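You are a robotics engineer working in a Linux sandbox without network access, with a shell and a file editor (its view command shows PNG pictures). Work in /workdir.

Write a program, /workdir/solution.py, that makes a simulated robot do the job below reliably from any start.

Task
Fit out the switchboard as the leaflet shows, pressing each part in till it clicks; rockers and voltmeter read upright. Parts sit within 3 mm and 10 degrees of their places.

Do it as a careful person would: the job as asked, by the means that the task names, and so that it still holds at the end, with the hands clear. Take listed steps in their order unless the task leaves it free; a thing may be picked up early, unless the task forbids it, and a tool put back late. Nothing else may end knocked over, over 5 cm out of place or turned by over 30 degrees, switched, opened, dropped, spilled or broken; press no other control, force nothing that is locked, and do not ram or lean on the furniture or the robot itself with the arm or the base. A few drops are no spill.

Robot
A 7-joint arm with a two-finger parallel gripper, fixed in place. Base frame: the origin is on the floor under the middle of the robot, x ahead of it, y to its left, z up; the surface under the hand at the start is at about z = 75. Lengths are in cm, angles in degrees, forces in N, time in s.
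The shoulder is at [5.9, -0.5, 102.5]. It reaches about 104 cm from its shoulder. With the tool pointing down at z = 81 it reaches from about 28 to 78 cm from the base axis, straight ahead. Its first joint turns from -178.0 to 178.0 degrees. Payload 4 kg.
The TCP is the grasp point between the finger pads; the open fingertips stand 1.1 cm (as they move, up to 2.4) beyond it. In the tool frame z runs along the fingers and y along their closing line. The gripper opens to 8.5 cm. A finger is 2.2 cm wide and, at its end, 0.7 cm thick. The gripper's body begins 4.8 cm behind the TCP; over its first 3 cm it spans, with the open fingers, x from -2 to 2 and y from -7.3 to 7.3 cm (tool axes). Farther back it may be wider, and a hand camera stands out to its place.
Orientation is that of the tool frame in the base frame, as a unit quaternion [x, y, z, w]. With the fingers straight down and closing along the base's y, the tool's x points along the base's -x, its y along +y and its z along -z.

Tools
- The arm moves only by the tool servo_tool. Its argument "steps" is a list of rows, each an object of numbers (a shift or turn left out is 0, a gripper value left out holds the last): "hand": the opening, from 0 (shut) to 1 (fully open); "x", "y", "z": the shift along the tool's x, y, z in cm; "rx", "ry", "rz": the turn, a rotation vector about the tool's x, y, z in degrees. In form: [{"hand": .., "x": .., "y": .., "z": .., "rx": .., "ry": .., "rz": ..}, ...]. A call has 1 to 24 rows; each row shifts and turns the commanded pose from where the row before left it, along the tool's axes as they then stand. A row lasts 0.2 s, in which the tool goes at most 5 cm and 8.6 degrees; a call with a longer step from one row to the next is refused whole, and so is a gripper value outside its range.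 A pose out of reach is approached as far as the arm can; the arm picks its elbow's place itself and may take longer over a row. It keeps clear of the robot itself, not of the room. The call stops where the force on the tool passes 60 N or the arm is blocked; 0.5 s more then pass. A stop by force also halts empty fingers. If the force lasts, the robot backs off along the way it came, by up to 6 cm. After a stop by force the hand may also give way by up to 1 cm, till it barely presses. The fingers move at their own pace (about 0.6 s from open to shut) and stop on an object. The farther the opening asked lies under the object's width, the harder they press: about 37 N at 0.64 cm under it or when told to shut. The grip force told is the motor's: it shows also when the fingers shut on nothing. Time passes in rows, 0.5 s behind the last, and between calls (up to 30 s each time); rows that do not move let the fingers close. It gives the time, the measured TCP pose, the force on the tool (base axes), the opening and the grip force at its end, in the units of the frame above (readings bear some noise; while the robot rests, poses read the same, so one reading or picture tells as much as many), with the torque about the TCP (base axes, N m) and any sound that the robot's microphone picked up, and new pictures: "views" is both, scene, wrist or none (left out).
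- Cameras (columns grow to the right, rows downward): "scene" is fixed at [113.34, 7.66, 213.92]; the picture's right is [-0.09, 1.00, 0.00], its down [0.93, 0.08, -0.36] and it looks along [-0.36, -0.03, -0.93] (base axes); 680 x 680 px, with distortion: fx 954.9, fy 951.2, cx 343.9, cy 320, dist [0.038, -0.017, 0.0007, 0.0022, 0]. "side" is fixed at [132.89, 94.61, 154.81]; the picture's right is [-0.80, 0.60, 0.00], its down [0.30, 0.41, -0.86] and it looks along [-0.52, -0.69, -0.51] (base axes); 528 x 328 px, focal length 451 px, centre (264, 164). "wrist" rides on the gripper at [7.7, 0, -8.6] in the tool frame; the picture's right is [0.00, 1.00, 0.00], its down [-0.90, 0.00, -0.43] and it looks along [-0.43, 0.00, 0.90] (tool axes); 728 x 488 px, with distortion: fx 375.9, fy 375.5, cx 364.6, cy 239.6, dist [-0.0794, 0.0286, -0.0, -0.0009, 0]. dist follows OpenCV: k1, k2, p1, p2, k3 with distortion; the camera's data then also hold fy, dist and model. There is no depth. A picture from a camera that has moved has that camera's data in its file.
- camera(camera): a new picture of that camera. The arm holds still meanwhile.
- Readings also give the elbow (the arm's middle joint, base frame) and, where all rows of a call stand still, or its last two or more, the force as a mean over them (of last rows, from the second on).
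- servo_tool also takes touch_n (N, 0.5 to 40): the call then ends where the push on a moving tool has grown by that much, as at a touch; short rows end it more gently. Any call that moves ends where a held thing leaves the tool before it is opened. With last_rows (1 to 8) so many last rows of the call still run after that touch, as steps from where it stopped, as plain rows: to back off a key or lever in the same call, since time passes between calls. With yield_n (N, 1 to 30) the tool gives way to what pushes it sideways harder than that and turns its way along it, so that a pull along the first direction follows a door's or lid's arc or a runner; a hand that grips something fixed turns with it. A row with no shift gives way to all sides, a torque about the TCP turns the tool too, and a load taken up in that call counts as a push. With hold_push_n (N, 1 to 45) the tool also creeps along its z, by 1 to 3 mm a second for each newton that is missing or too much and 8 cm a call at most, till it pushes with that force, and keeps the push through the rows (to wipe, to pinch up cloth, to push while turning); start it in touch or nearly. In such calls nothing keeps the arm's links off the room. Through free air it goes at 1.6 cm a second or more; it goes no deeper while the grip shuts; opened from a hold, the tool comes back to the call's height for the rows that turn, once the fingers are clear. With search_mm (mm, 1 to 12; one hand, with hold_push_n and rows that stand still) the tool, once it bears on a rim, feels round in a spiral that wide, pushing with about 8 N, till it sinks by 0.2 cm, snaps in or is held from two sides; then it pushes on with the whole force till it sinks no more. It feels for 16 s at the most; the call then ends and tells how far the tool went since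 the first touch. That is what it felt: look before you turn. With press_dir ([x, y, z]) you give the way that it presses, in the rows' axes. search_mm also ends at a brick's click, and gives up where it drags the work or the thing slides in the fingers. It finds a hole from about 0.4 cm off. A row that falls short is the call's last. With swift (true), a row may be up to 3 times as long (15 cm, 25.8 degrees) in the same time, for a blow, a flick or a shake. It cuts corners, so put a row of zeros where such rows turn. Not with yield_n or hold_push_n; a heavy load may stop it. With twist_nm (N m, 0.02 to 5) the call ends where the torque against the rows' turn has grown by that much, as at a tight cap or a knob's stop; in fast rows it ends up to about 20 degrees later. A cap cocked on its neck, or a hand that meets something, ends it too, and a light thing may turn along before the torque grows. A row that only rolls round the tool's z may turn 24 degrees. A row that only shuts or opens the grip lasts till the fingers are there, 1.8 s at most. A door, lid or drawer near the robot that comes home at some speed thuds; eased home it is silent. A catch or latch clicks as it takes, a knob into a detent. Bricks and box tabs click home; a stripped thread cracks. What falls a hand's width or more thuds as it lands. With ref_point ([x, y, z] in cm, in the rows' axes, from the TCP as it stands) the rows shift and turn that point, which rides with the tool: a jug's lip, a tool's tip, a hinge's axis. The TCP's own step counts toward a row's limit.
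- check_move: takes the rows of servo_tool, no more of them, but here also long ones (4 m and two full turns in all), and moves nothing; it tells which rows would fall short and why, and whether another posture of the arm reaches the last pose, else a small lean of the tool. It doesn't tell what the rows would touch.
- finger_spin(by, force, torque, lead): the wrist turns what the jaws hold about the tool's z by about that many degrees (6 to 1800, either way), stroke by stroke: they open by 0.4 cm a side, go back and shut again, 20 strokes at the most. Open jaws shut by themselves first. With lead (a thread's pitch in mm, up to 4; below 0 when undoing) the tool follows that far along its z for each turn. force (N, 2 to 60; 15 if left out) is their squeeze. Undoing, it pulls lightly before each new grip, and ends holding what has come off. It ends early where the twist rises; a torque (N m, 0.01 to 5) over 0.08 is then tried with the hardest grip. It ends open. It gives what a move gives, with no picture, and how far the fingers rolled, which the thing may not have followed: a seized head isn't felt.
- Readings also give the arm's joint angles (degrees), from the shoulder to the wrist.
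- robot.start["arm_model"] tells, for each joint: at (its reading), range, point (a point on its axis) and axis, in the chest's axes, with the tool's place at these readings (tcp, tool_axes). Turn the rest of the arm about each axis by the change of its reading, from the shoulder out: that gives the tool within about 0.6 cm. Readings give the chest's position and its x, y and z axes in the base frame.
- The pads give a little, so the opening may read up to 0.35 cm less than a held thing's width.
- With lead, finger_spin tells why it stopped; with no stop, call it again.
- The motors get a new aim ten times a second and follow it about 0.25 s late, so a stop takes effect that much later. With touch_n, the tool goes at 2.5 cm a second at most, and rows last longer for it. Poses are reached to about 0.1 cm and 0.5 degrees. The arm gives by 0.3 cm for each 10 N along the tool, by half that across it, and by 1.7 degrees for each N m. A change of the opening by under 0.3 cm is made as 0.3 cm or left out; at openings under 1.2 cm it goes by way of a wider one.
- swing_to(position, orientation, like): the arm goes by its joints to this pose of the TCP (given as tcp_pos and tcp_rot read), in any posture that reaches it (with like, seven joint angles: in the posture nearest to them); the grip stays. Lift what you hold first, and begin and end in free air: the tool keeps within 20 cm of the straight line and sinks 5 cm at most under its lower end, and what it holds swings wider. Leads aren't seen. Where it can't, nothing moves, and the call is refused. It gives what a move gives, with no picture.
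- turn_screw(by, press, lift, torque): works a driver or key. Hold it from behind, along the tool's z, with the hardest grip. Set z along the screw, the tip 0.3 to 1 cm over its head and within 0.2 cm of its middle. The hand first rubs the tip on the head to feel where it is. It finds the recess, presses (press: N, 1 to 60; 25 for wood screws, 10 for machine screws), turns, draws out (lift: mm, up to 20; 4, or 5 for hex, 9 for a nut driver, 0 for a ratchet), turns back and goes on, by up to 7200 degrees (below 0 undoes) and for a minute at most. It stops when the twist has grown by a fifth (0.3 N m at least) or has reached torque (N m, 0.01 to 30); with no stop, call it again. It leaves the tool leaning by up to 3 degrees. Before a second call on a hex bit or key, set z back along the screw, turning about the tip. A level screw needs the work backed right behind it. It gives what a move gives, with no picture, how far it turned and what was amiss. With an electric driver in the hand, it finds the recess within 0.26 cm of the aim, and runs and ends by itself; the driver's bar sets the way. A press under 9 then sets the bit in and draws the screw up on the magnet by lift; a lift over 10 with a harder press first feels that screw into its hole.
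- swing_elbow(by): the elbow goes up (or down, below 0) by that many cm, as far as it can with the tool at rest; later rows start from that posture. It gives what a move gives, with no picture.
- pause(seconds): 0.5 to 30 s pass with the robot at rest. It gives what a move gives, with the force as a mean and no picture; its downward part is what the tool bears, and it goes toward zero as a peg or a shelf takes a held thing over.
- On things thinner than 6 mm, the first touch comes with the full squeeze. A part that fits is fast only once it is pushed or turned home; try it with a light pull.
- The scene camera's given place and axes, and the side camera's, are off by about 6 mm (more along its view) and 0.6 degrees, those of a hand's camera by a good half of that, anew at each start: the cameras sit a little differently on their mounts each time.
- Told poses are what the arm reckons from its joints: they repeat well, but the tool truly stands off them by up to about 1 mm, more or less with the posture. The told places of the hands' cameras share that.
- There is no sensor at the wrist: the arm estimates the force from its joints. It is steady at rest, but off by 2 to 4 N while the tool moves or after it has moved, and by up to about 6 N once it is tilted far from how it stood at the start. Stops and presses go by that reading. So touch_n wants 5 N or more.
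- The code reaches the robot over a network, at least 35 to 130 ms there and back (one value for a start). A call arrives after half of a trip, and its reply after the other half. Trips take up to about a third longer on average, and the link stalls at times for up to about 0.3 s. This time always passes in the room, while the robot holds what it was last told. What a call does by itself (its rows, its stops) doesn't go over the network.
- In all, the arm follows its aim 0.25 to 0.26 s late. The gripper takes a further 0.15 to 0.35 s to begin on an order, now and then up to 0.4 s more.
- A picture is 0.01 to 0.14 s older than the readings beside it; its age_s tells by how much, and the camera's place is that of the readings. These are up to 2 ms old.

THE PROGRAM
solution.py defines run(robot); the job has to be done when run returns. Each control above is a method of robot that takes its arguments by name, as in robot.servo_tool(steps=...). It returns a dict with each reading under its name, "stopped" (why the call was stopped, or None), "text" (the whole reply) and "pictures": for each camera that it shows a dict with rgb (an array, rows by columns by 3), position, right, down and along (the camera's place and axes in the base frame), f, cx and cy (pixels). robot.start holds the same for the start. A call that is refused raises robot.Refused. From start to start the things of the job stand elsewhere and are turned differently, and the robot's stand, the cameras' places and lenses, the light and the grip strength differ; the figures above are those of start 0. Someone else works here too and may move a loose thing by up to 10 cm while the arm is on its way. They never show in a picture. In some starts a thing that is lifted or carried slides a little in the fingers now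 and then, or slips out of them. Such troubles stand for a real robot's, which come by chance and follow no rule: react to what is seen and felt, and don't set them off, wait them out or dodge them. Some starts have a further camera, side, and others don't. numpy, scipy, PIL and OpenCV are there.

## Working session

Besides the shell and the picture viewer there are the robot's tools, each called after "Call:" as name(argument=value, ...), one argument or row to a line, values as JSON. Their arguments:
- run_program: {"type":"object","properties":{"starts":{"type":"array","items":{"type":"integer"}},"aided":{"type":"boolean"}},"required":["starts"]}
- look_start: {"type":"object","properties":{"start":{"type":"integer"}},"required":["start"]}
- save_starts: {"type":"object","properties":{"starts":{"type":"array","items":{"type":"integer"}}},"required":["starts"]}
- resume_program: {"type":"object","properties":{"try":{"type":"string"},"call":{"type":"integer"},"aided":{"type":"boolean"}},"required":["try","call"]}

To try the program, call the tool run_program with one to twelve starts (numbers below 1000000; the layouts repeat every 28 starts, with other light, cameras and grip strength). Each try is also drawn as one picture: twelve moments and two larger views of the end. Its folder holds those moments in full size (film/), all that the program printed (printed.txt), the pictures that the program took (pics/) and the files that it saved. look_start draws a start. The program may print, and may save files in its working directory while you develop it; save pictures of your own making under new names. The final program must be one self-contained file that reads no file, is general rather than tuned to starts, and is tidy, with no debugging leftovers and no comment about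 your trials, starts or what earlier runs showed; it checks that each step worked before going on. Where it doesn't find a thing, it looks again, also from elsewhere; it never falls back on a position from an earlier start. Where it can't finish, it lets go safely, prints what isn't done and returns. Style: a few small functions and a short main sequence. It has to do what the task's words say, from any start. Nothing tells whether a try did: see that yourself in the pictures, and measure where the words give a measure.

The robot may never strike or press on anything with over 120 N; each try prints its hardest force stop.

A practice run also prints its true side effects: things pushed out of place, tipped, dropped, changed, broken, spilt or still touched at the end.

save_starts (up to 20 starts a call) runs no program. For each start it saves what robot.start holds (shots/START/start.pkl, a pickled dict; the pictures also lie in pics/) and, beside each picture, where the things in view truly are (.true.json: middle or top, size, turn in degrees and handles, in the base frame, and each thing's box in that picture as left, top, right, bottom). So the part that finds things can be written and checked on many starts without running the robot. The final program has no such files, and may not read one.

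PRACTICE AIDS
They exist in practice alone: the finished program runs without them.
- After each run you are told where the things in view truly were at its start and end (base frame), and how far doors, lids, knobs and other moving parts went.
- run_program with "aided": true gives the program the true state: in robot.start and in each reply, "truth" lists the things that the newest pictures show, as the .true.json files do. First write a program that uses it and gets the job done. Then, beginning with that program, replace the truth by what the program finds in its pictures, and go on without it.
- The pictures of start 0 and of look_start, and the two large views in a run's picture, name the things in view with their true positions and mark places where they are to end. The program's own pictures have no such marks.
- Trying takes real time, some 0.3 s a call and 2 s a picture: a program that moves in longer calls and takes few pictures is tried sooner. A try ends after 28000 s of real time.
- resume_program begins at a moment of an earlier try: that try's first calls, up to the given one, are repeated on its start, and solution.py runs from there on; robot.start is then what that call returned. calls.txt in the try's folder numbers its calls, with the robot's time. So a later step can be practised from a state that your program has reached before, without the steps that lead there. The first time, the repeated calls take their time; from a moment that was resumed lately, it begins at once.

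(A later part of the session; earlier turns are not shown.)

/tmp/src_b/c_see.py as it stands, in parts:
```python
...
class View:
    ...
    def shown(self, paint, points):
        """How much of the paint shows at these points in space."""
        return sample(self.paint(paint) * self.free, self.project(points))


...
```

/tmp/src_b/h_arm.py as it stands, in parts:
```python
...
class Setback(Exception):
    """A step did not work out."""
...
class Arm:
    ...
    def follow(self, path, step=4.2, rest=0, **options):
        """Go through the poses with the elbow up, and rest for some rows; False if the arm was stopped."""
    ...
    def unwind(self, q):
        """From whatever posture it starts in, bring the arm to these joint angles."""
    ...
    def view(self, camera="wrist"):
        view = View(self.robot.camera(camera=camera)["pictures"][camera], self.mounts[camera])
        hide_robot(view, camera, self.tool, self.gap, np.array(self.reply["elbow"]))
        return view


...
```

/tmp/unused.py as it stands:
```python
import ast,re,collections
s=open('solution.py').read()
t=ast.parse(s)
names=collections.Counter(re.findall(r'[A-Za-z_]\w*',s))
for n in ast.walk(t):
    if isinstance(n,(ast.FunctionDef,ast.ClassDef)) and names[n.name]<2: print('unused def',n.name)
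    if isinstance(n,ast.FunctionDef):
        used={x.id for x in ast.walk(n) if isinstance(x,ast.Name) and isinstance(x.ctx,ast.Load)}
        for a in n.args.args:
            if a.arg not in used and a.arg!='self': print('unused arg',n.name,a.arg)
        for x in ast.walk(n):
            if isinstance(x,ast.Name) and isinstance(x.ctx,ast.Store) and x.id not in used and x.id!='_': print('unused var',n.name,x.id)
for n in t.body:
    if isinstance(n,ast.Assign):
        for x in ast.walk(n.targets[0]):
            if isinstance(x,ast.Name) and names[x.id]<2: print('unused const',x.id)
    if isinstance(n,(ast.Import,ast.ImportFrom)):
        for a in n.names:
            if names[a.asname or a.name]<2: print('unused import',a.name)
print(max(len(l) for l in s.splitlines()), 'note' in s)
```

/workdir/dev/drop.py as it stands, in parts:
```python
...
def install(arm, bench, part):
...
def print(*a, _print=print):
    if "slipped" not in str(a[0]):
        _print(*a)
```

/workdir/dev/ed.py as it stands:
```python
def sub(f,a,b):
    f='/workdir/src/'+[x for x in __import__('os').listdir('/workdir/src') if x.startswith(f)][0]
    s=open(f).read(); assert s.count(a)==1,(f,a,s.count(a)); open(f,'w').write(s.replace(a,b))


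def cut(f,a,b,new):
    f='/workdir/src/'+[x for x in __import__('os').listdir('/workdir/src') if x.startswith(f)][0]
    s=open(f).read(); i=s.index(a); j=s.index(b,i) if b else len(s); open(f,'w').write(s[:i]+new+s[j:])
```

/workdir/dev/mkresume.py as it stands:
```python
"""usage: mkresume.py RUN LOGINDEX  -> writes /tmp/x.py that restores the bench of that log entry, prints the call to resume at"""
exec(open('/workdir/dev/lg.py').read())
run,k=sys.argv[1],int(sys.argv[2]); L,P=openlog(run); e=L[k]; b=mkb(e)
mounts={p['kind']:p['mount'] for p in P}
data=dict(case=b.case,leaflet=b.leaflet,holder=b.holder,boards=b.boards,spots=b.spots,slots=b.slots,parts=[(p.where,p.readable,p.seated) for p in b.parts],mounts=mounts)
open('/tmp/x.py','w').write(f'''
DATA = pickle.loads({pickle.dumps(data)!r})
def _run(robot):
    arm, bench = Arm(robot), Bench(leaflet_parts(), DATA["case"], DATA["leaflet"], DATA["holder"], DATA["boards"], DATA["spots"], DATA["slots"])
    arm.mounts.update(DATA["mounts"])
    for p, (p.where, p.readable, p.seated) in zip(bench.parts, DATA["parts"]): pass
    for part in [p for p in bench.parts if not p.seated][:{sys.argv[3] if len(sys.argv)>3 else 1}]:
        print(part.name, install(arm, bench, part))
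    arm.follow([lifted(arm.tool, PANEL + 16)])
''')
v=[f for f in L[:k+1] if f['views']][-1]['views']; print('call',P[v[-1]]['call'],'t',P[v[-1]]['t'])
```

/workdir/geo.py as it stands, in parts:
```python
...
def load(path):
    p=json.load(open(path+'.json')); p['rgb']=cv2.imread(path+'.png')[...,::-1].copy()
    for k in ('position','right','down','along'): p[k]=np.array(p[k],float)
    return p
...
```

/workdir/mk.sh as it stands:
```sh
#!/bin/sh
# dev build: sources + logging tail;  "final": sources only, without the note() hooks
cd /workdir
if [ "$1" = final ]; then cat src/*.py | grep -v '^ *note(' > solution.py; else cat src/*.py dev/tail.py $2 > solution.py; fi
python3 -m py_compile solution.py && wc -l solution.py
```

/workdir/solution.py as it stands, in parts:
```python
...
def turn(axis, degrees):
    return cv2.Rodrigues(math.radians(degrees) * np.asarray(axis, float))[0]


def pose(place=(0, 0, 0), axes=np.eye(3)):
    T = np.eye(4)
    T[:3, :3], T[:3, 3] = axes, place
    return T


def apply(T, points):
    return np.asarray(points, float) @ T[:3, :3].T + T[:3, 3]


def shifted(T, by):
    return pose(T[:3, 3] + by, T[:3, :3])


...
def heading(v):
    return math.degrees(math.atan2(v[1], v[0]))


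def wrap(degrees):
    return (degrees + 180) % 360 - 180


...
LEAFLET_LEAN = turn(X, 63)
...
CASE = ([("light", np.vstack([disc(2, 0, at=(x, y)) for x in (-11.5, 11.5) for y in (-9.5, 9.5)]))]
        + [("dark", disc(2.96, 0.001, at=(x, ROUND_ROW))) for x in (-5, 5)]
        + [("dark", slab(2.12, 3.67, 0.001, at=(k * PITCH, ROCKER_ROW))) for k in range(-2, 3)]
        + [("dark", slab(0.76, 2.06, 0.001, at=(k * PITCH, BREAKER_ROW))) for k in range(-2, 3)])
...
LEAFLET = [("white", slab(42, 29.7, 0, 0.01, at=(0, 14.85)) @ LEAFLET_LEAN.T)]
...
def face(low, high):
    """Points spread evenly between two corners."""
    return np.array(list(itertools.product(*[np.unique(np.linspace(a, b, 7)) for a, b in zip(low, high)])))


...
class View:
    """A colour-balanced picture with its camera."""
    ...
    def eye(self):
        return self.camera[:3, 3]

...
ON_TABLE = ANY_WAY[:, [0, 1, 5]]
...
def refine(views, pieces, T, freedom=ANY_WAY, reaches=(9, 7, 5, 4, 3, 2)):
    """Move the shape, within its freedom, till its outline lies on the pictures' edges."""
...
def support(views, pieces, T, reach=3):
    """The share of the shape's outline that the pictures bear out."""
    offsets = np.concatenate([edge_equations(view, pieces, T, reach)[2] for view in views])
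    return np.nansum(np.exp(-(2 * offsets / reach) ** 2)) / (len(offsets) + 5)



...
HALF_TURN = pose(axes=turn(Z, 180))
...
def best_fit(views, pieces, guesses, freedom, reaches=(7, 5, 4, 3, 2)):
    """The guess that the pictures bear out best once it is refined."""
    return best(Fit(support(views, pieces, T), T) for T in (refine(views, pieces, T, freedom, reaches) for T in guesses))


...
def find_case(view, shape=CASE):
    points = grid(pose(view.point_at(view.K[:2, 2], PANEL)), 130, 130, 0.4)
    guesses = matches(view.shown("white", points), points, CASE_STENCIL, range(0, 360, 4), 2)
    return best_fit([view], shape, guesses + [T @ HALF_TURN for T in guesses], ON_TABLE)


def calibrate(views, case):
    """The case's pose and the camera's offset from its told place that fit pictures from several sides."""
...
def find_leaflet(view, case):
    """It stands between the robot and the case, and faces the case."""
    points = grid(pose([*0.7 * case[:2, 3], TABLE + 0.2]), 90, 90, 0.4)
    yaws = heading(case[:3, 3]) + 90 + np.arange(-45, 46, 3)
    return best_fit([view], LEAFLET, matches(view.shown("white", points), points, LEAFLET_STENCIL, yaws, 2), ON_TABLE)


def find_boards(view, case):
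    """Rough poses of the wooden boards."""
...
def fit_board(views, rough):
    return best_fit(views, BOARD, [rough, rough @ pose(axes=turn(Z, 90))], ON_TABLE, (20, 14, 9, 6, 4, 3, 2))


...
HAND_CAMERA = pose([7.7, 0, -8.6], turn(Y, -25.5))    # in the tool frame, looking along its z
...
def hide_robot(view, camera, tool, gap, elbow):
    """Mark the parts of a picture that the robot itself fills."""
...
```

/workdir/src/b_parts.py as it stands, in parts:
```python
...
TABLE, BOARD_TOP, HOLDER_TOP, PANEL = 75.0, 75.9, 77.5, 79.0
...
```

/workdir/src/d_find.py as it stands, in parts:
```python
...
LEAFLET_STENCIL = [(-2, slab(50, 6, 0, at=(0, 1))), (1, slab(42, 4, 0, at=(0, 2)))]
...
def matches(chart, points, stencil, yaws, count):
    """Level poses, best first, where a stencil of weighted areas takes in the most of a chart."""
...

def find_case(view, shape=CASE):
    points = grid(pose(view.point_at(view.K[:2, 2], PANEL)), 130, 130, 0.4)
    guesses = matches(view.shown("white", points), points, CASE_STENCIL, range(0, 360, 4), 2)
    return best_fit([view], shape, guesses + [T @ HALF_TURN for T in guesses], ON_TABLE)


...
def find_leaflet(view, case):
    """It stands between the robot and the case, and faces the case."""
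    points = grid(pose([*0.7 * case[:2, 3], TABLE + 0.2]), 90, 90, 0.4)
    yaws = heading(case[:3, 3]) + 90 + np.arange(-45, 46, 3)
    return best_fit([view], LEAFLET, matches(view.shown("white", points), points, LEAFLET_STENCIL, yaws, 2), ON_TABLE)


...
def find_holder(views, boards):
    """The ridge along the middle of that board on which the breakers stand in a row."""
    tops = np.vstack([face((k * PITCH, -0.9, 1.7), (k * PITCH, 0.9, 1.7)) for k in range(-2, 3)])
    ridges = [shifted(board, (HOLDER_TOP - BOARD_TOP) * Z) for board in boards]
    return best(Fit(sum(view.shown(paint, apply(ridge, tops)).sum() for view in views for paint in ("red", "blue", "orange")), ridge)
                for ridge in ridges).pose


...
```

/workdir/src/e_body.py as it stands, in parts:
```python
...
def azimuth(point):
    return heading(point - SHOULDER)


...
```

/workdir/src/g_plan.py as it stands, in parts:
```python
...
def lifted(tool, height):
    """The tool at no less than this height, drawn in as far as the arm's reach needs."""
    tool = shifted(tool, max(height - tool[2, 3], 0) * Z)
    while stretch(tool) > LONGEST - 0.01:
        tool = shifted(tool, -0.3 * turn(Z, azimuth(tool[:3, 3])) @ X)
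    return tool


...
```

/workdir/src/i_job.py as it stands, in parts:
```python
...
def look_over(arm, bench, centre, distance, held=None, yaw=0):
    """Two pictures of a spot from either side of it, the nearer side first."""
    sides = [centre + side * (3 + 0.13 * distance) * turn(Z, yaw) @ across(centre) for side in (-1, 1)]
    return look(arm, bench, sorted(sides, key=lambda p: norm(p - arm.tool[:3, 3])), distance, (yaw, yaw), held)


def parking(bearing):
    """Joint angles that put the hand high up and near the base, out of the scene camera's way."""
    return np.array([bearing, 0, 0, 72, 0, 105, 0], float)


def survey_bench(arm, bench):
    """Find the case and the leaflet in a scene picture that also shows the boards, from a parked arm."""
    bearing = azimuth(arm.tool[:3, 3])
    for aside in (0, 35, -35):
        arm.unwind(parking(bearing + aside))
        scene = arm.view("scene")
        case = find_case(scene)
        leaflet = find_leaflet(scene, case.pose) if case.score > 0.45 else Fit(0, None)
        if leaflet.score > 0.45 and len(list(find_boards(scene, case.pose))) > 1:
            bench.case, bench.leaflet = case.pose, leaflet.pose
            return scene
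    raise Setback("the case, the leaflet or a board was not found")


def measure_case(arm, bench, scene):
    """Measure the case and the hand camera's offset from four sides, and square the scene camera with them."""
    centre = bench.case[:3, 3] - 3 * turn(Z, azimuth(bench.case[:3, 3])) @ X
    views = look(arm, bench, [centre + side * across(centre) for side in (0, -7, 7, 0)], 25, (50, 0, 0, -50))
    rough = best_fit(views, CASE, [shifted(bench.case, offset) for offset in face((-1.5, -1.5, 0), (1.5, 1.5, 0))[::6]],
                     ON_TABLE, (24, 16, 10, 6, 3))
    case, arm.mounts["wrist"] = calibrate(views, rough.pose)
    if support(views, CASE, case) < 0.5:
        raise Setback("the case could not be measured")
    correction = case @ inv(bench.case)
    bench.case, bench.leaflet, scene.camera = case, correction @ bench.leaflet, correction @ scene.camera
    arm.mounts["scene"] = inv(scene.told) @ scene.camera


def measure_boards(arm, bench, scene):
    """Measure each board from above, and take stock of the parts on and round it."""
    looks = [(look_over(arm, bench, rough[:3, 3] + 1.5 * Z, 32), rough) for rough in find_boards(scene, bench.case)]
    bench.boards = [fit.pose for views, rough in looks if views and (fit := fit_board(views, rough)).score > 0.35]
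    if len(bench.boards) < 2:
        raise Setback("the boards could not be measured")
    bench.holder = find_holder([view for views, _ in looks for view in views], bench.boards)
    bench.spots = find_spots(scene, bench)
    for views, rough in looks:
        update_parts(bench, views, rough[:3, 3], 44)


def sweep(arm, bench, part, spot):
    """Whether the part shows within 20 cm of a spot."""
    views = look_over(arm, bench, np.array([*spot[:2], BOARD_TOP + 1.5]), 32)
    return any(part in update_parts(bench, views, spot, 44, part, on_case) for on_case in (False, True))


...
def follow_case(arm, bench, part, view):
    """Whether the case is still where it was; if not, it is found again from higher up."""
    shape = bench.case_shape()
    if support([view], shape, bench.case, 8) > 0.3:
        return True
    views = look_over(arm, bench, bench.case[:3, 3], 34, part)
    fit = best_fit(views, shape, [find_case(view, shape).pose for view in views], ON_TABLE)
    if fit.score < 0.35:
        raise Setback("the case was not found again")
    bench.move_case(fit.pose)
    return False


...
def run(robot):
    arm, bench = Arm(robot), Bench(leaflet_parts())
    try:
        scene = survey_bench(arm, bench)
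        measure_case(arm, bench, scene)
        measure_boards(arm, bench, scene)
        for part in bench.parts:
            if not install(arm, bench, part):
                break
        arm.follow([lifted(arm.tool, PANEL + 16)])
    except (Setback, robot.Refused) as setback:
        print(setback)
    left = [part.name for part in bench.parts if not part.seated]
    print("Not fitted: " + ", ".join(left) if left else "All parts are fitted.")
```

```bash
cd /workdir && cat > /tmp/s3.py <<'E'
import sys,json,glob,numpy as np,cv2,pickle
sys.path.insert(0,'/workdir')
from solution import *
for d in sorted(glob.glob('shots/*'),key=lambda s:int(s.split('/')[1])):
    st=pickle.load(open(d+'/start.pkl','rb'))
    tr={t['name']:t for t in json.load(open(d+'/pics/000_scene.true.json'))['things']}
    v=View(st['pictures']['scene'])
    tool=pose(st['tcp_pos'],Rotation.from_quat(st['tcp_rot']).as_matrix())
    hide_robot(v,'scene',tool,8.5,np.array(st['elbow']))
    c=find_case(v); l=find_leaflet(v,c.pose)
    tc=tr['switchboard case']; TC=pose([*tc['centre'][:2],79],turn(Z,tc['yaw']))
    half=refine([v],CASE,c.pose@HALF_TURN,ON_TABLE)
    s=f"{d:10} case {c.score:.2f} r7 {support([v],CASE,c.pose,7):.2f} half {support([v],CASE,half):.2f} r7 {support([v],CASE,half,7):.2f} err {norm(c.pose[:3,3]-TC[:3,3]):.1f} {wrap(heading(c.pose[:3,0])-tc['yaw']):.1f} | leaf {l.score:.2f} r8 {support([v],LEAFLET,l.pose,8):.2f}"
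    if 'switchboard leaflet' in tr:
        tl=tr['switchboard leaflet']; L=TC@inv(c.pose)@l.pose
        mid=apply(L@pose(axes=LEAFLET_LEAN),[0,14.85,0])
        s+=f" err {((mid-tl['centre'])@L[:3,:3]).round(1)} {wrap(heading(L[:3,0])-tl['yaw']):.1f}"
    print(s)
E
timeout 550 python /tmp/s3.py
```

```text
shots/0    case 0.94 r7 0.98 half 0.61 r7 0.70 err 1.2 0.3 | leaf 0.73 r8 0.75 err [ 0.1 -2.6  0.1] -0.2
shots/1    case 0.96 r7 0.99 half 0.63 r7 0.71 err 1.4 -0.2 | leaf 0.73 r8 0.82 err [-0.  -2.7  0.1] 0.6
shots/2    case 0.97 r7 0.99 half 0.65 r7 0.70 err 1.2 0.2 | leaf 0.69 r8 0.83 err [ 0.1 -2.9  0.1] -0.7
shots/3    case 0.96 r7 0.99 half 0.64 r7 0.70 err 0.5 0.5 | leaf 0.61 r8 0.76 err [ 0.4 -2.8  0.1] -0.6
shots/4    case 0.98 r7 0.99 half 0.66 r7 0.70 err 0.8 -0.3 | leaf 0.23 r8 0.28 err [  2.4 -31.5   0.1] 2.3
shots/5    case 0.96 r7 0.99 half 0.64 r7 0.71 err 0.9 -0.0 | leaf 0.67 r8 0.73 err [ 0.3 -2.7  0.1] -0.0
shots/6    case 0.91 r7 0.98 half 0.58 r7 0.68 err 0.7 0.4 | leaf 0.85 r8 0.93 err [-0.  -2.7  0.1] -0.5
shots/7    case 0.98 r7 0.99 half 0.64 r7 0.70 err 1.3 -0.6 | leaf 0.91 r8 0.97 err [ 0.  -2.8  0.1] -0.4
shots/8    case 0.74 r7 0.94 half 0.44 r7 0.67 err 0.1 -0.2 | leaf 0.71 r8 0.75 err [ 0.5 -2.5  0.1] -0.4
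shots/9    case 0.96 r7 0.99 half 0.65 r7 0.70 err 1.1 -0.7 | leaf 0.72 r8 0.72 err [ 0.  -2.8  0.1] 0.3
shots/10   case 0.96 r7 0.99 half 0.64 r7 0.70 err 1.5 -0.0 | leaf 0.73 r8 0.74
shots/11   case 0.95 r7 0.99 half 0.62 r7 0.70 err 0.6 -0.2 | leaf 0.25 r8 0.36 err [ -7.5 -34.8   0.1] -1.0
shots/12   case 0.97 r7 0.99 half 0.65 r7 0.72 err 1.7 -0.4 | leaf 0.67 r8 0.73 err [-0.1 -2.7  0.1] 0.3
shots/13   case 0.97 r7 0.99 half 0.65 r7 0.70 err 0.9 -0.1 | leaf 0.60 r8 0.67
shots/14   case 0.97 r7 0.99 half 0.64 r7 0.70 err 1.1 0.5 | leaf 0.88 r8 0.97 err [-0.1 -2.8  0.1] 0.3
shots/15   case 0.87 r7 0.97 half 0.55 r7 0.69 err 1.5 -0.3 | leaf 0.71 r8 0.74 err [ 0.2 -2.6  0.1] -0.4
shots/16   case 0.88 r7 0.97 half 0.55 r7 0.69 err 1.1 -0.3 | leaf 0.61 r8 0.76 err [-0.3 -2.6  0.1] 0.5
shots/17   case 0.98 r7 0.99 half 0.65 r7 0.70 err 0.1 -0.4 | leaf 0.63 r8 0.68 err [-0.1 -2.8  0.1] -0.5
shots/18   case 0.91 r7 0.98 half 0.60 r7 0.69 err 1.8 -0.1 | leaf 0.53 r8 0.62
shots/19   case 0.98 r7 0.99 half 0.64 r7 0.70 err 0.5 -0.4 | leaf 0.69 r8 0.79 err [-0.2 -2.8  0.1] 0.3
shots/20   case 0.97 r7 0.99 half 0.65 r7 0.71 err 0.6 -0.1 | leaf 0.20 r8 0.24 err [ 18.5 -34.6   0.1] 2.1
shots/21   case 0.97 r7 0.99 half 0.64 r7 0.69 err 1.3 0.1 | leaf 0.56 r8 0.74 err [-0.1 -2.8  0.1] 0.2
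shots/22   case 0.95 r7 0.99 half 0.63 r7 0.70 err 0.7 -0.2 | leaf 0.62 r8 0.64 err [-0.3 -2.9  0.1] 0.5
shots/23   case 0.97 r7 0.99 half 0.64 r7 0.71 err 0.7 -0.3 | leaf 0.67 r8 0.76 err [ 0.  -2.7  0.1] 0.5
shots/24   case 0.76 r7 0.94 half 0.45 r7 0.66 err 2.4 -0.4 | leaf 0.87 r8 0.93 err [-0.3 -2.4  0.1] 0.1
shots/25   case 0.97 r7 0.99 half 0.64 r7 0.71 err 0.4 -0.8 | leaf 0.60 r8 0.76 err [-0.1 -2.8  0.1] 0.3
shots/26   case 0.87 r7 0.97 half 0.54 r7 0.69 err 1.0 0.1 | leaf 0.62 r8 0.73 err [ 0.1 -2.6  0.1] 0.3
shots/27   case 0.80 r7 0.95 half 0.48 r7 0.66 err 0.7 0.3 | leaf 0.54 r8 0.70
shots/28   case 0.77 r7 0.94 half 0.44 r7 0.67 err 0.4 0.2 | leaf 0.61 r8 0.81 err [-0.  -2.6  0.1] -0.2
shots/29   case 0.85 r7 0.96 half 0.53 r7 0.69 err 1.2 -0.1 | leaf 0.72 r8 0.82 err [-0.2 -2.4  0.1] 0.8
shots/30   case 0.82 r7 0.96 half 0.49 r7 0.68 err 0.4 -0.1 | leaf 0.65 r8 0.77 err [-0.1 -2.5  0.1] -0.8
shots/31   case 0.68 r7 0.92 half 0.39 r7 0.62 err 1.0 0.3 | leaf 0.65 r8 0.81 err [ 0.4 -2.3  0.1] -0.4
shots/32   case 0.95 r7 0.99 half 0.62 r7 0.70 err 0.4 0.1 | leaf 0.59 r8 0.77 err [ 0.1 -2.9  0.1] 0.1
shots/33   case 0.97 r7 0.99 half 0.64 r7 0.70 err 0.8 -0.0 | leaf 0.73 r8 0.80 err [ 0.2 -2.8  0.1] 0.2
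shots/34   case 0.93 r7 0.98 half 0.62 r7 0.69 err 1.4 -0.1 | leaf 0.42 r8 0.43 err [ 2.6 -2.5  0.1] -0.4
shots/35   case 0.96 r7 0.99 half 0.62 r7 0.70 err 1.4 0.2 | leaf 0.86 r8 0.91 err [ 0.1 -2.7  0.1] -0.3
shots/36   case 0.98 r7 0.99 half 0.64 r7 0.68 err 1.5 0.3 | leaf 0.17 r8 0.19 err [ -4.1 -37.2   0.1] -0.0
shots/37   case 0.86 r7 0.97 half 0.54 r7 0.68 err 0.5 0.0 | leaf 0.68 r8 0.78 err [ 0.1 -2.7  0.1] 0.1
shots/38   case 0.91 r7 0.98 half 0.59 r7 0.70 err 0.5 0.4 | leaf 0.69 r8 0.83 err [ 0.1 -2.8  0.1] -0.3
shots/39   case 0.89 r7 0.97 half 0.55 r7 0.69 err 1.4 0.5 | leaf 0.68 r8 0.71
shots/40   case 0.98 r7 0.99 half 0.65 r7 0.71 err 0.5 -0.2 | leaf 0.65 r8 0.68
shots/41   case 0.93 r7 0.98 half 0.60 r7 0.70 err 0.7 -0.7 | leaf 0.76 r8 0.85 err [ 0.  -2.7  0.1] 0.4
shots/42   case 0.98 r7 0.99 half 0.65 r7 0.70 err 0.5 0.0 | leaf 0.69 r8 0.77 err [ 0.1 -2.8  0.1] 0.2
shots/43   case 0.93 r7 0.98 half 0.61 r7 0.70 err 1.1 -0.2 | leaf 0.58 r8 0.73 err [-0.1 -3.   0.1] 0.0
shots/44   case 0.96 r7 0.99 half 0.63 r7 0.70 err 1.3 0.0 | leaf 0.65 r8 0.75
shots/45   case 0.91 r7 0.98 half 0.58 r7 0.71 err 0.5 0.6 | leaf 0.64 r8 0.78 err [ 0.1 -2.8  0.1] -0.4
shots/46   case 0.85 r7 0.97 half 0.53 r7 0.68 err 1.0 -0.3 | leaf 0.74 r8 0.84 err [ 0.1 -2.4  0.1] 0.3
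shots/47   case 0.91 r7 0.98 half 0.57 r7 0.68 err 1.1 -0.5 | leaf 0.74 r8 0.86 err [-0.3 -2.8  0.1] 0.2
shots/48   case 0.93 r7 0.98 half 0.60 r7 0.69 err 0.6 -0.5 | leaf 0.70 r8 0.76
shots/49   case 0.96 r7 0.99 half 0.63 r7 0.71 err 0.7 0.4 | leaf 0.79 r8 0.84 err [-0.2 -2.7  0.1] 0.2
shots/50   case 0.93 r7 0.98 half 0.61 r7 0.69 err 1.0 -0.1 | leaf 0.56 r8 0.72 err [ 0.  -2.8  0.1] 0.3
shots/51   case 0.91 r7 0.98 half 0.58 r7 0.68 err 0.5 0.1 | leaf 0.70 r8 0.79 err [ 0.1 -2.7  0.1] 0.5
shots/52   case 0.91 r7 0.98 half 0.59 r7 0.70 err 1.7 0.4 | leaf 0.52 r8 0.62
shots/53   case 0.94 r7 0.98 half 0.62 r7 0.71 err 1.2 -0.3 | leaf 0.67 r8 0.77
shots/54   case 0.97 r7 0.99 half 0.63 r7 0.71 err 1.7 -0.1 | leaf 0.61 r8 0.74 err [-0.1 -2.9  0.1] 0.2
shots/55   case 0.97 r7 0.99 half 0.64 r7 0.69 err 1.1 -0.2 | leaf 0.76 r8 0.83 err [-0.1 -2.6  0.1] 0.1
shots/58   case 0.71 r7 0.93 half 0.41 r7 0.65 err 0.3 0.7 | leaf 0.59 r8 0.76 err [ 0.3 -2.4  0.1] -0.6
shots/61   case 0.96 r7 0.99 half 0.63 r7 0.70 err 0.9 0.8 | leaf 0.77 r8 0.83 err [ 0.2 -2.8  0.1] -0.0
shots/62   case 0.74 r7 0.93 half 0.43 r7 0.65 err 0.3 0.3 | leaf 0.58 r8 0.76
shots/66   case 0.95 r7 0.99 half 0.63 r7 0.72 err 0.4 0.9 | leaf 0.38 r8 0.41 err [ 4.  -2.8  0.1] -0.3
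shots/69   case 0.87 r7 0.97 half 0.53 r7 0.69 err 1.7 0.1 | leaf 0.68 r8 0.80 err [-0.1 -2.5  0.1] 0.4
shots/74   case 0.92 r7 0.98 half 0.58 r7 0.71 err 1.4 -0.6 | leaf 0.54 r8 0.64
shots/77   case 0.93 r7 0.98 half 0.60 r7 0.69 err 0.7 -0.8 | leaf 0.78 r8 0.86 err [-0.  -2.6  0.1] -0.1
shots/83   case 0.95 r7 0.99 half 0.63 r7 0.70 err 0.6 -0.4 | leaf 0.68 r8 0.72
shots/900  case 0.93 r7 0.98 half 0.60 r7 0.71 err 1.7 0.7 | leaf 0.70 r8 0.81 err [ 0.2 -2.7  0.1] 0.1
shots/901  case 0.88 r7 0.97 half 0.56 r7 0.70 err 1.3 -0.6 | leaf 0.61 r8 0.78 err [-0.  -2.7  0.1] 0.2
shots/902  case 0.97 r7 0.99 half 0.63 r7 0.70 err 0.8 -0.3 | leaf 0.52 r8 0.70 err [-0.  -2.9  0.1] -0.5
shots/903  case 0.97 r7 0.99 half 0.64 r7 0.70 err 0.6 0.7 | leaf 0.73 r8 0.75 err [ 0.1 -2.7  0.1] -0.2
shots/904  case 0.90 r7 0.98 half 0.58 r7 0.69 err 1.1 0.5 | leaf 0.70 r8 0.78 err [ 0.4 -2.6  0.1] -0.6
shots/905  case 0.97 r7 0.99 half 0.64 r7 0.70 err 1.7 0.2 | leaf 0.66 r8 0.79
shots/906  case 0.96 r7 0.99 half 0.63 r7 0.71 err 1.5 0.2 | leaf 0.72 r8 0.74 err [ 0.1 -2.7  0.1] -0.3
shots/907  case 0.95 r7 0.99 half 0.62 r7 0.70 err 0.2 0.3 | leaf 0.81 r8 0.89 err [ 0.1 -2.7  0.1] -0.4
shots/908  case 0.94 r7 0.99 half 0.61 r7 0.70 err 0.7 -0.6 | leaf 0.61 r8 0.69 err [ 0.1 -2.8  0.1] 0.2
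shots/909  case 0.96 r7 0.99 half 0.64 r7 0.70 err 0.9 -0.2 | leaf 0.79 r8 0.82 err [ 0.  -2.7  0.1] 0.4
shots/910  case 0.97 r7 0.99 half 0.64 r7 0.70 err 0.4 0.0 | leaf 0.63 r8 0.68 err [-0.  -2.8  0.1] 0.3
shots/911  case 0.78 r7 0.95 half 0.46 r7 0.68 err 1.3 0.1 | leaf 0.63 r8 0.76
shots/912  case 0.92 r7 0.98 half 0.59 r7 0.68 err 0.9 -0.1 | leaf 0.90 r8 0.97
shots/913  case 0.97 r7 0.99 half 0.64 r7 0.70 err 1.7 0.6 | leaf 0.75 r8 0.79 err [-0.2 -2.8  0.1] -0.6
shots/914  case 0.81 r7 0.95 half 0.48 r7 0.68 err 0.7 -0.4 | leaf 0.73 r8 0.83 err [-0.3 -2.5  0.1] 0.2
shots/915  case 0.78 r7 0.95 half 0.47 r7 0.68 err 0.4 -0.6 | leaf 0.58 r8 0.71 err [ 0.1 -3.2  0.1] 0.2
shots/916  case 0.90 r7 0.98 half 0.57 r7 0.69 err 1.9 -0.1 | leaf 0.68 r8 0.72
shots/917  case 0.79 r7 0.95 half 0.47 r7 0.69 err 1.1 -0.4 | leaf 0.70 r8 0.83 err [-0.4 -2.6  0.1] 0.1
shots/918  case 0.98 r7 0.99 half 0.65 r7 0.70 err 0.8 0.5 | leaf 0.70 r8 0.82 err [-0.2 -2.8  0.1] 0.3
shots/919  case 0.93 r7 0.98 half 0.61 r7 0.72 err 0.7 -0.2 | leaf 0.71 r8 0.77 err [ 0.  -2.6  0.1] 0.5
shots/920  case 0.86 r7 0.97 half 0.54 r7 0.69 err 0.6 -0.2 | leaf 0.86 r8 0.97
shots/921  case 0.91 r7 0.98 half 0.58 r7 0.69 err 1.7 0.0 | leaf 0.65 r8 0.74
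shots/922  case 0.75 r7 0.94 half 0.44 r7 0.67 err 1.8 -0.4 | leaf 0.63 r8 0.76 err [-0.5 -2.3  0.1] 0.7
shots/923  case 0.97 r7 0.99 half 0.65 r7 0.70 err 1.9 -0.4 | leaf 0.76 r8 0.80 err [-0.2 -2.8  0.1] 0.3
shots/924  case 0.98 r7 0.99 half 0.66 r7 0.73 err 0.3 0.1 | leaf 0.65 r8 0.69
shots/925  case 0.97 r7 0.99 half 0.64 r7 0.71 err 1.7 -0.3 | leaf 0.69 r8 0.72
shots/926  case 0.97 r7 0.99 half 0.64 r7 0.70 err 0.5 0.1 | leaf 0.73 r8 0.86 err [ 0.1 -2.8  0.1] -0.7
shots/927  case 0.98 r7 0.99 half 0.65 r7 0.70 err 0.7 0.7 | leaf 0.54 r8 0.68 err [ 0.4 -2.9  0.1] -0.6
shots/928  case 0.60 r7 0.89 half 0.37 r7 0.63 err 2.2 -0.0 | leaf 0.50 r8 0.61 err [ 0.5 -2.3  0.1] 0.1
shots/929  case 0.83 r7 0.96 half 0.50 r7 0.69 err 0.7 0.1 | leaf 0.65 r8 0.76 err [ 0.4 -2.5  0.1] -0.1
shots/930  case 0.96 r7 0.99 half 0.63 r7 0.70 err 0.7 0.5 | leaf 0.76 r8 0.74 err [ 0.1 -2.7  0.1] -0.5
shots/931  case 0.98 r7 0.99 half 0.64 r7 0.69 err 0.5 0.0 | leaf 0.68 r8 0.78
shots/932  case 0.89 r7 0.97 half 0.56 r7 0.70 err 0.3 0.8 | leaf 0.53 r8 0.63 err [ 0.5 -3.   0.1] -0.4
shots/933  case 0.93 r7 0.98 half 0.60 r7 0.70 err 1.3 -0.1 | leaf 0.72 r8 0.82 err [ 0.1 -2.7  0.1] 0.1
shots/934  case 0.89 r7 0.98 half 0.57 r7 0.70 err 1.1 0.3 | leaf 0.33 r8 0.47 err [  8.3 -29.8   0.1] 0.9
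shots/935  case 0.97 r7 0.99 half 0.64 r7 0.71 err 1.1 0.4 | leaf 0.69 r8 0.75
shots/936  case 0.97 r7 0.99 half 0.64 r7 0.70 err 1.9 0.1 | leaf 0.74 r8 0.72 err [-0.1 -2.7  0.1] 0.3
shots/937  case 0.90 r7 0.98 half 0.56 r7 0.69 err 1.1 -0.3 | leaf 0.74 r8 0.80 err [-0.1 -2.6  0.1] 0.4
shots/938  case 0.85 r7 0.97 half 0.52 r7 0.68 err 2.7 0.5 | leaf 0.63 r8 0.73 err [-0.1 -2.4  0.1] 0.5
shots/939  case 0.97 r7 0.99 half 0.64 r7 0.70 err 1.2 0.1 | leaf 0.60 r8 0.72
```

```bash
cd /workdir && ls runs/028_start126/pics | head -40 | tr '\n' ' '; cat > /tmp/s4.py <<'E'
import sys,json,glob,numpy as np,cv2
sys.path.insert(0,'/workdir')
from solution import *
from PIL import Image
def pic(p):
    j=json.load(open(p+'.json')); j['rgb']=np.array(Image.open(p+'.png').convert('RGB')); return j
for d in sorted(glob.glob('runs/02[568]_start*')):
    f=sorted(glob.glob(d+'/pics/*_scene.png'))
    v=View(pic(f[1][:-4])); c=find_case(v); l=find_leaflet(v,c.pose)
    free=lambda sh,T: support([v],sh,refine([v],sh,T))
    s=f"{d[5:]} case {c.score:.2f} r8 {support([v],CASE,c.pose,8):.2f} free {free(CASE,c.pose):.2f} leaf {l.score:.2f} r8 {support([v],LEAFLET,l.pose,8):.2f} free {free(LEAFLET,l.pose):.2f}"
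    w=sorted(glob.glob(d+'/pics/*_wrist.png'),key=lambda s:int(s.split('/')[-1].split('_')[0]))[1:9]
    if len(w)==8:
        vs=[View(pic(x[:-4])) for x in w]
        for x in vs: hide_robot(x,'wrist',x.told@pose(axes=turn(Z,-90)@turn(Z,0))@inv(HAND_CAMERA) if 0 else None or np.eye(4),8.5,None) if 0 else None
        for x in vs:
            cam=pose([7.7,0,-8.6],np.column_stack([[0,1,0],[-0.9026,0,-0.4305],[-0.4305,0,0.9026]]))
            hide_robot(x,'wrist',x.told@inv(cam),8.5,None)
        rough=best_fit(vs[:4],CASE,[shifted(c.pose,o) for o in face((-1.5,-1.5,0),(1.5,1.5,0))[::6]],ON_TABLE,(24,16,10,6,3))
        case,mount=calibrate(vs[:4],rough.pose)
        for x in vs: x.camera=x.told@mount
        v.camera=case@inv(c.pose)@v.camera
        bs=list(find_boards(v,case))
        s+=f" | hand {support(vs[:4],CASE,case):.2f} boards "+' '.join(f"{fit_board(vs[4+2*k:6+2*k],b).score:.2f}" for k,b in enumerate(bs))
    print(s,flush=True)
E
timeout 550 python /tmp/s4.py
```

```text
000_scene.json 000_scene.png 000_side.json 000_side.png 000_wrist.json 000_wrist.png 006_scene.json 006_scene.png 008_wrist.json 008_wrist.png 011_wrist.json 011_wrist.png 013_wrist.json 013_wrist.png 017_wrist.json 017_wrist.png 020_wrist.json 020_wrist.png 022_wrist.json 022_wrist.png 026_wrist.json 026_wrist.png 028_wrist.json 028_wrist.png 031_wrist.json 031_wrist.png 033_wrist.json 033_wrist.png 037_wrist.json 037_wrist.png 043_wrist.json 043_wrist.png 048_wrist.json 048_wrist.png 058_wrist.json 058_wrist.png 060_wrist.json 060_wrist.png 064_wrist.json 064_wrist.png 025_start100 case 0.86 r8 0.97 free 0.98 leaf 0.74 r8 0.84 free 0.82 | hand 0.97 boards 0.71 0.71
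025_start101 case 0.97 r8 0.99 free 0.97 leaf 0.62 r8 0.71 free 0.97 | hand 0.97 boards 0.80 0.71
025_start102 case 0.96 r8 0.99 free 0.98 leaf 0.52 r8 0.66 free 0.93 | hand 0.96 boards 0.83 0.75
025_start103 case 0.97 r8 0.99 free 0.98 leaf 0.61 r8 0.70 free 0.97 | hand 0.97 boards 0.71 0.73
025_start104 case 0.86 r8 0.97 free 0.98 leaf 0.53 r8 0.60 free 0.95 | hand 0.94 boards 0.77 0.79
025_start105 case 0.91 r8 0.98 free 0.98 leaf 0.55 r8 0.62 free 0.97 | hand 0.95 boards 0.73 0.60
025_start106 case 0.96 r8 0.99 free 0.98 leaf 0.68 r8 0.72 free 0.98 | hand 0.98 boards 0.75 0.74
025_start107 case 0.96 r8 0.99 free 0.97 leaf 0.68 r8 0.71 free 0.97 | hand 0.96 boards 0.78 0.72
025_start108 case 0.45 r8 0.85 free 0.98 leaf 0.45 r8 0.61 free 0.65 | hand 0.98 boards 0.79 0.66
025_start109 case 0.97 r8 0.99 free 0.97 leaf 0.64 r8 0.77 free 0.94 | hand 0.96 boards 0.81 0.70
026_start110 case 0.90 r8 0.98 free 0.98 leaf 0.72 r8 0.78 free 0.75 | hand 0.97 boards 0.77 0.63
026_start111 case 0.83 r8 0.97 free 0.98 leaf 0.62 r8 0.77 free 0.73 | hand 0.94 boards 0.69 0.61
026_start112 case 0.95 r8 0.99 free 0.98 leaf 0.69 r8 0.78 free 0.73 | hand 0.98 boards 0.72 0.67
026_start113 case 0.89 r8 0.97 free 0.97 leaf 0.65 r8 0.70 free 0.96 | hand 0.96 boards 0.83 0.68
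026_start114 case 0.82 r8 0.97 free 0.98 leaf 0.54 r8 0.63 free 0.78 | hand 0.95 boards 0.66 0.67
026_start115 case 0.94 r8 0.99 free 0.98 leaf 0.72 r8 0.70 free 0.97 | hand 0.95 boards 0.80 0.80
026_start116 case 0.98 r8 0.99 free 0.98 leaf 0.64 r8 0.77 free 0.73 | hand 0.97 boards 0.72 0.68
026_start117 case 0.93 r8 0.99 free 0.98 leaf 0.70 r8 0.74 free 0.91 | hand 0.98 boards 0.73 0.66
026_start118 case 0.68 r8 0.94 free 0.98 leaf 0.52 r8 0.71 free 0.72 | hand 0.97 boards 0.73 0.67
026_start119 case 0.94 r8 0.99 free 0.97 leaf 0.50 r8 0.63 free 0.95 | hand 0.96 boards 0.78 0.65
026_start120 case 0.94 r8 0.99 free 0.98 leaf 0.70 r8 0.78 free 0.74 | hand 0.95 boards 0.77 0.65
026_start121 case 0.86 r8 0.97 free 0.97 leaf 0.67 r8 0.78 free 0.75 | hand 0.95 boards 0.73 0.66
028_start122 case 0.92 r8 0.98 free 0.98 leaf 0.69 r8 0.71 free 0.94 | hand 0.93 boards 0.79 0.71
028_start123 case 0.96 r8 0.99 free 0.97 leaf 0.57 r8 0.68 free 0.94 | hand 0.98 boards 0.71 0.64
028_start124 case 0.98 r8 0.99 free 0.98 leaf 0.66 r8 0.71 free 0.97 | hand 0.93 boards 0.78 0.75
028_start125 case 0.76 r8 0.96 free 0.97 leaf 0.42 r8 0.70 free 0.94
028_start126 case 0.60 r8 0.91 free 0.98 leaf 0.59 r8 0.73 free 0.70 | hand 0.94 boards 0.82 0.79
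028_start127 case 0.97 r8 0.99 free 0.98 leaf 0.67 r8 0.70 free 0.96 | hand 0.97 boards 0.78 0.70
028_start128 case 0.78 r8 0.96 free 0.98 leaf 0.62 r8 0.77 free 0.77 | hand 0.96 boards 0.76 0.70
028_start129 case 0.94 r8 0.99 free 0.97 leaf 0.51 r8 0.67 free 0.97 | hand 0.95 boards 0.78 0.69
028_start130 case 0.97 r8 0.99 free 0.97 leaf 0.70 r8 0.76 free 0.97 | hand 0.98 boards 0.75 0.70
028_start131 case 0.88 r8 0.98 free 0.98 leaf 0.46 r8 0.60 free 0.60 | hand 0.96 boards 0.66 0.66
```

```bash
cd /workdir && cat dev/ed.py | head -30; grep -n "find_case\|find_leaflet\|survey_bench" dev/tail.py dev/drop.py dev/mkresume.py; cp -r src /tmp/src_c; cat > /tmp/e.py <<'E'
import sys; sys.path.insert(0,'/workdir/dev')
from ed import *
sub('d_','''def find_case(view, shape=CASE):
''','''def rough_fit(view, shape, guesses):
    """The best of some level poses, or None; the camera may be a little off its told place."""
    T = best_fit([view], shape, guesses, ON_TABLE).pose
    return T if guesses and support([view], shape, T, 8) > 0.45 else None


def find_case(view, shape=CASE):
''')
sub('d_','''    return best_fit([view], shape, guesses + [T @ HALF_TURN for T in guesses], ON_TABLE)
''','''    return rough_fit(view, shape, guesses + [T @ HALF_TURN for T in guesses])
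''')
sub('d_','''    return best_fit([view], LEAFLET, matches(view.shown("white", points), points, LEAFLET_STENCIL, yaws, 2), ON_TABLE)
''','''    return rough_fit(view, LEAFLET, matches(view.shown("white", points), points, LEAFLET_STENCIL, yaws, 2))
''')
cut('i_','def survey_bench(arm, bench):','def measure_case(','''def overview(arm, bench, bearing):
    """Park the arm, and find the case and the leaflet in a scene picture."""
    arm.unwind(parking(bearing))
    scene = arm.view("scene")
    bench.case = find_case(scene)
    bench.leaflet = None if bench.case is None else find_leaflet(scene, bench.case)
    if bench.leaflet is None:
        raise Setback("the case or the leaflet was not found")
    return scene


''')
sub('i_','''    bench.boards = [fit.pose for views, rough in looks if views and (fit := fit_board(views, rough)).score > 0.35]
    if len(bench.boards) < 2:
        raise Setback("the boards could not be measured")
    bench.holder = find_holder([view for views, _ in looks for view in views], bench.boards)
''','''    boards = [fit.pose for views, rough in looks if views and (fit := fit_board(views, rough)).score > 0.35]
    if len(boards) < 2:
        raise Setback("the boards could not be measured")
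    bench.boards, bench.holder = boards, find_holder([view for views, _ in looks for view in views], boards)
''')
sub('i_','''def sweep(arm, bench, part, spot):
''','''def survey(arm, bench):
    """Whether the case, the leaflet and the boards could be measured, at need with the arm parked elsewhere."""
    for bearing in azimuth(arm.tool[:3, 3]) + np.array([0, 35, -35]):
        try:
            scene = overview(arm, bench, bearing)
            measure_case(arm, bench, scene)
            measure_boards(arm, bench, scene)
            return True
        except Setback as setback:
            print(setback)
    return False


def sweep(arm, bench, part, spot):
''')
sub('i_','''    fit = best_fit(views, shape, [find_case(view, shape).pose for view in views], ON_TABLE)
''','''    fit = best_fit(views, shape, [T for view in views if (T := find_case(view, shape)) is not None], ON_TABLE)
''')
sub('i_','''        scene = survey_bench(arm, bench)
        measure_case(arm, bench, scene)
        measure_boards(arm, bench, scene)
        for part in bench.parts:
            if not install(arm, bench, part):
                break
        arm.follow([lifted(arm.tool, PANEL + 16)])
    except (Setback, robot.Refused) as setback:
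        print(setback)
''','''        if survey(arm, bench):
            for part in bench.parts:
                if not install(arm, bench, part):
                    break
        arm.follow([lifted(arm.tool, PANEL + 16)])
    except (Setback, robot.Refused) as setback:
        print(setback)
''')
E
python /tmp/e.py && ./mk.sh final && python /tmp/unused.py; cat dev/tail.py | head -60
```

```text
def sub(f,a,b):
    f='/workdir/src/'+[x for x in __import__('os').listdir('/workdir/src') if x.startswith(f)][0]
    s=open(f).read(); assert s.count(a)==1,(f,a,s.count(a)); open(f,'w').write(s.replace(a,b))


def cut(f,a,b,new):
    f='/workdir/src/'+[x for x in __import__('os').listdir('/workdir/src') if x.startswith(f)][0]
    s=open(f).read(); i=s.index(a); j=s.index(b,i) if b else len(s); open(f,'w').write(s[:i]+new+s[j:])
1659 solution.py
unused def run
143 False


# ================================================================ development only
import copy, pickle, time, traceback, re
np.set_printoptions(precision=2, suppress=True, linewidth=170)
LOG, PICS, TRACE, STATE = [], [], [], {"t": 0, "truth": []}
TN = {'voltmeter': 'round voltmeter', 'outlet': 'black power outlet', 'cap': 'red outlet cap', 'cover': 'clear breaker cover'}


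def say(*a):
    TRACE.append(f"{STATE['t']:6.1f} " + " ".join(map(str, a)))


class Spy:
    def __init__(self, robot):
        self.robot, self.start, self.Refused, self.n = robot, robot.start, robot.Refused, 0

    def __getattr__(self, name):
        def call(**k):
            try:
                r = getattr(self.robot, name)(**k)
            except self.Refused as e:
                say("REFUSED", name, e)
                raise
            self.n += 1
            STATE["t"] = r.get("clock", STATE["t"])
            STATE["last"] = r
            heard = re.findall(r"heard: [^\n]*|the tool went[^\n]*", r["text"])
            opts = {a: b for a, b in k.items() if a not in ("steps", "press_dir", "position", "like", "orientation")}
            if name != "camera":
                say(f"   #{self.n} {name} n={len(k.get('steps', []))} {opts or ''} p={np.array(r['tcp_pos'])} F={np.array(r['contact_force']).round(1)} gap={r['finger_gap']} el={r['elbow'][2]:.0f} j3={r['joint angles'][2]:.0f} j7={r['joint angles'][6]:.0f}",
                    *heard, (r["stopped"] or "")[:110])
            return r
        return call


_view = Arm.view


def dev_view(self, camera="wrist"):
    v = _view(self, camera)
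    r = STATE["last"]
    p = dict(r["pictures"][camera])
    p["rgb"] = cv2.imencode(".png", np.asarray(p["rgb"]))[1]
    p.update(tool=self.tool, gap=self.gap, truth=r.get("truth", []), mount=self.mounts[camera], kind=camera, elbow=self.reply["elbow"],
             t=STATE["t"], call=self.robot.n)
    v.index, v.truth, v.tool = len(PICS), p["truth"], self.tool
    PICS.append(p)
    return v


Arm.view = dev_view


def off(part, T, views):
    ts = [t for v in views[::-1] for t in v.truth if t["name"] == TN.get(part.name, part.name)]
    if T is None or not ts:
        return "?"
    c = apply(T, part.middle)
    t = min(ts, key=lambda t: norm(c - t["centre"]))
```

```bash
cd /workdir && sed -n 60,200p dev/tail.py | grep -n "def \|survey" ; cat > /tmp/x.py <<'E'

_mb, _left = measure_boards, [1]
def measure_boards(arm, bench, scene):
    if _left[0]:
        _left[0] -= 1
        look_over(arm, bench, next(find_boards(scene, bench.case))[:3, 3] + 1.5 * Z, 32)
        raise Setback("test: boards")
    _mb(arm, bench, scene)
_inst = install
def install(arm, bench, part):
    return part.kind in ("voltmeter", "outlet") and _inst(arm, bench, part)
E
./mk.sh dev /tmp/x.py
```

```text
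5:def snapshot(bench):
10:def note(tag, bench, part, views, **k):
28:def update_parts(bench, views, centre, size, wanted=None, on_case=False):
37:def plan(bench, part):
48:def recover(arm, bench, part, *a):
53:def run(robot):
1794 solution.py
```

Call:
run_program(
  starts=[125,108],
  aided=true,
)

```text
start 125: the program ran to its end; ended at 134 s after 80 calls; force stops 0; side effects: none; picture: runs/029_start125/film.png
truly, at the start (base frame, cm): switchboard case middle [44.9, -48.4, 77.3], turned 45.0 degrees; round voltmeter middle [13.4, -66.1, 77.4], turned 140.0 degrees; black power outlet middle [24.3, -66.2, 77.4], turned -57.0 degrees; red outlet cap middle [30.8, -68.9, 76.8], turned 45.0 degrees; green rocker middle [32.3, -60.4, 77.1], turned -168.0 degrees; white rocker middle [17.2, -72.1, 77.1], turned -142.0 degrees; blue rocker middle [28.0, -53.0, 76.8], turned 18.0 degrees; red rocker middle [16.7, -60.6, 77.1], turned 147.0 degrees; yellow rocker middle [38.9, -71.1, 76.8], turned -25.0 degrees; orange breaker middle [65.5, -24.0, 77.5], turned 45.0 degrees; orange breaker middle [59.3, -30.3, 77.5], turned 45.0 degrees; red breaker middle [56.2, -33.4, 77.5], turned 45.0 degrees; red breaker middle [68.6, -20.9, 77.5], turned 45.0 degrees; blue breaker middle [62.4, -27.2, 77.5], turned 45.0 degrees; clear breaker cover middle [60.9, -12.0, 77.3], turned -158.0 degrees; switchboard leaflet middle [24.5, -28.9, 88.3], turned 46.0 degrees
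truly, at the end (base frame, cm): switchboard case middle [44.9, -48.4, 77.3], turned 45.0 degrees; round voltmeter middle [36.6, -47.2, 78.8], turned 44.0 degrees; black power outlet middle [43.6, -40.1, 78.8], turned -26.0 degrees; red outlet cap middle [30.8, -68.9, 76.8], turned 45.0 degrees; green rocker middle [32.3, -60.4, 77.1], turned -168.0 degrees; white rocker middle [17.2, -72.1, 77.1], turned -142.0 degrees; blue rocker middle [28.0, -53.0, 76.8], turned 18.0 degrees; red rocker middle [16.7, -60.6, 77.1], turned 147.0 degrees; yellow rocker middle [38.9, -71.1, 76.8], turned -25.0 degrees; orange breaker middle [65.5, -24.0, 77.5], turned 45.0 degrees; orange breaker middle [59.3, -30.3, 77.5], turned 45.0 degrees; red breaker middle [56.2, -33.4, 77.5], turned 45.0 degrees; red breaker middle [68.6, -20.9, 77.5], turned 45.0 degrees; blue breaker middle [62.4, -27.2, 77.5], turned 45.0 degrees; clear breaker cover middle [60.9, -12.0, 77.3], turned -158.0 degrees; switchboard leaflet middle [24.5, -28.9, 88.3], turned 46.0 degrees
test: boards
Not fitted: cap, green rocker, white rocker, blue rocker, red rocker, yellow rocker, orange breaker, orange breaker, red breaker, red breaker, blue breaker, cover
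t 134.1 pics 25

start 108: the program ran to its end; ended at 174 s after 103 calls; force stops 0; side effects: none; picture: runs/029_start108/film.png
truly, at the start (base frame, cm): switchboard case middle [57.5, -2.1, 77.3], turned 11.0 degrees; round voltmeter middle [58.1, -40.5, 77.4], turned 125.0 degrees; black power outlet middle [63.1, -15.9, 76.7], turned 175.0 degrees; red outlet cap middle [72.3, -24.1, 76.4], turned 163.0 degrees; green rocker middle [46.3, -21.6, 77.1], turned -41.0 degrees; white rocker middle [65.4, -24.7, 77.1], turned 93.0 degrees; blue rocker middle [48.2, -31.5, 77.1], turned 127.0 degrees; red rocker middle [55.2, -21.2, 77.1], turned 68.0 degrees; yellow rocker middle [45.9, -39.7, 77.1], turned -110.0 degrees; orange breaker middle [57.0, 30.4, 77.5], turned 90.0 degrees; orange breaker middle [56.9, 21.6, 77.5], turned 90.0 degrees; red breaker middle [56.9, 17.2, 77.5], turned 90.0 degrees; red breaker middle [57.0, 34.8, 77.5], turned 90.0 degrees; blue breaker middle [56.9, 26.0, 77.5], turned 90.0 degrees; clear breaker cover middle [47.4, 32.5, 77.3], turned 75.0 degrees; switchboard leaflet middle [31.5, -2.5, 88.3], turned 90.0 degrees
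truly, at the end (base frame, cm): switchboard case middle [57.5, -2.1, 77.3], turned 11.0 degrees; round voltmeter middle [51.3, 3.7, 78.8], turned 11.0 degrees; black power outlet middle [61.1, 5.6, 78.8], turned -166.0 degrees; red outlet cap middle [72.3, -24.1, 76.4], turned 163.0 degrees; green rocker middle [46.3, -21.6, 77.1], turned -41.0 degrees; white rocker middle [65.4, -24.7, 77.1], turned 93.0 degrees; blue rocker middle [48.2, -31.5, 77.1], turned 127.0 degrees; red rocker middle [55.2, -21.2, 77.1], turned 68.0 degrees; yellow rocker middle [45.9, -39.7, 77.1], turned -110.0 degrees; orange breaker middle [57.0, 30.4, 77.5], turned 90.0 degrees; orange breaker middle [56.9, 21.6, 77.5], turned 90.0 degrees; red breaker middle [56.9, 17.2, 77.5], turned 90.0 degrees; red breaker middle [57.0, 34.8, 77.5], turned 90.0 degrees; blue breaker middle [56.9, 26.0, 77.5], turned 90.0 degrees; clear breaker cover middle [47.4, 32.5, 77.3], turned 75.0 degrees; breaker board middle [56.9, 26.0, 76.2], turned 90.0 degrees
test: boards
Not fitted: cap, green rocker, white rocker, blue rocker, red rocker, yellow rocker, orange breaker, orange breaker, red breaker, red breaker, blue breaker, cover
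t 174.2 pics 29
```

```bash
cd /workdir && ./mk.sh final && md5sum solution.py
```

```text
1659 solution.py
a53779d163009edf0da21499d39ccf7f  solution.py
```

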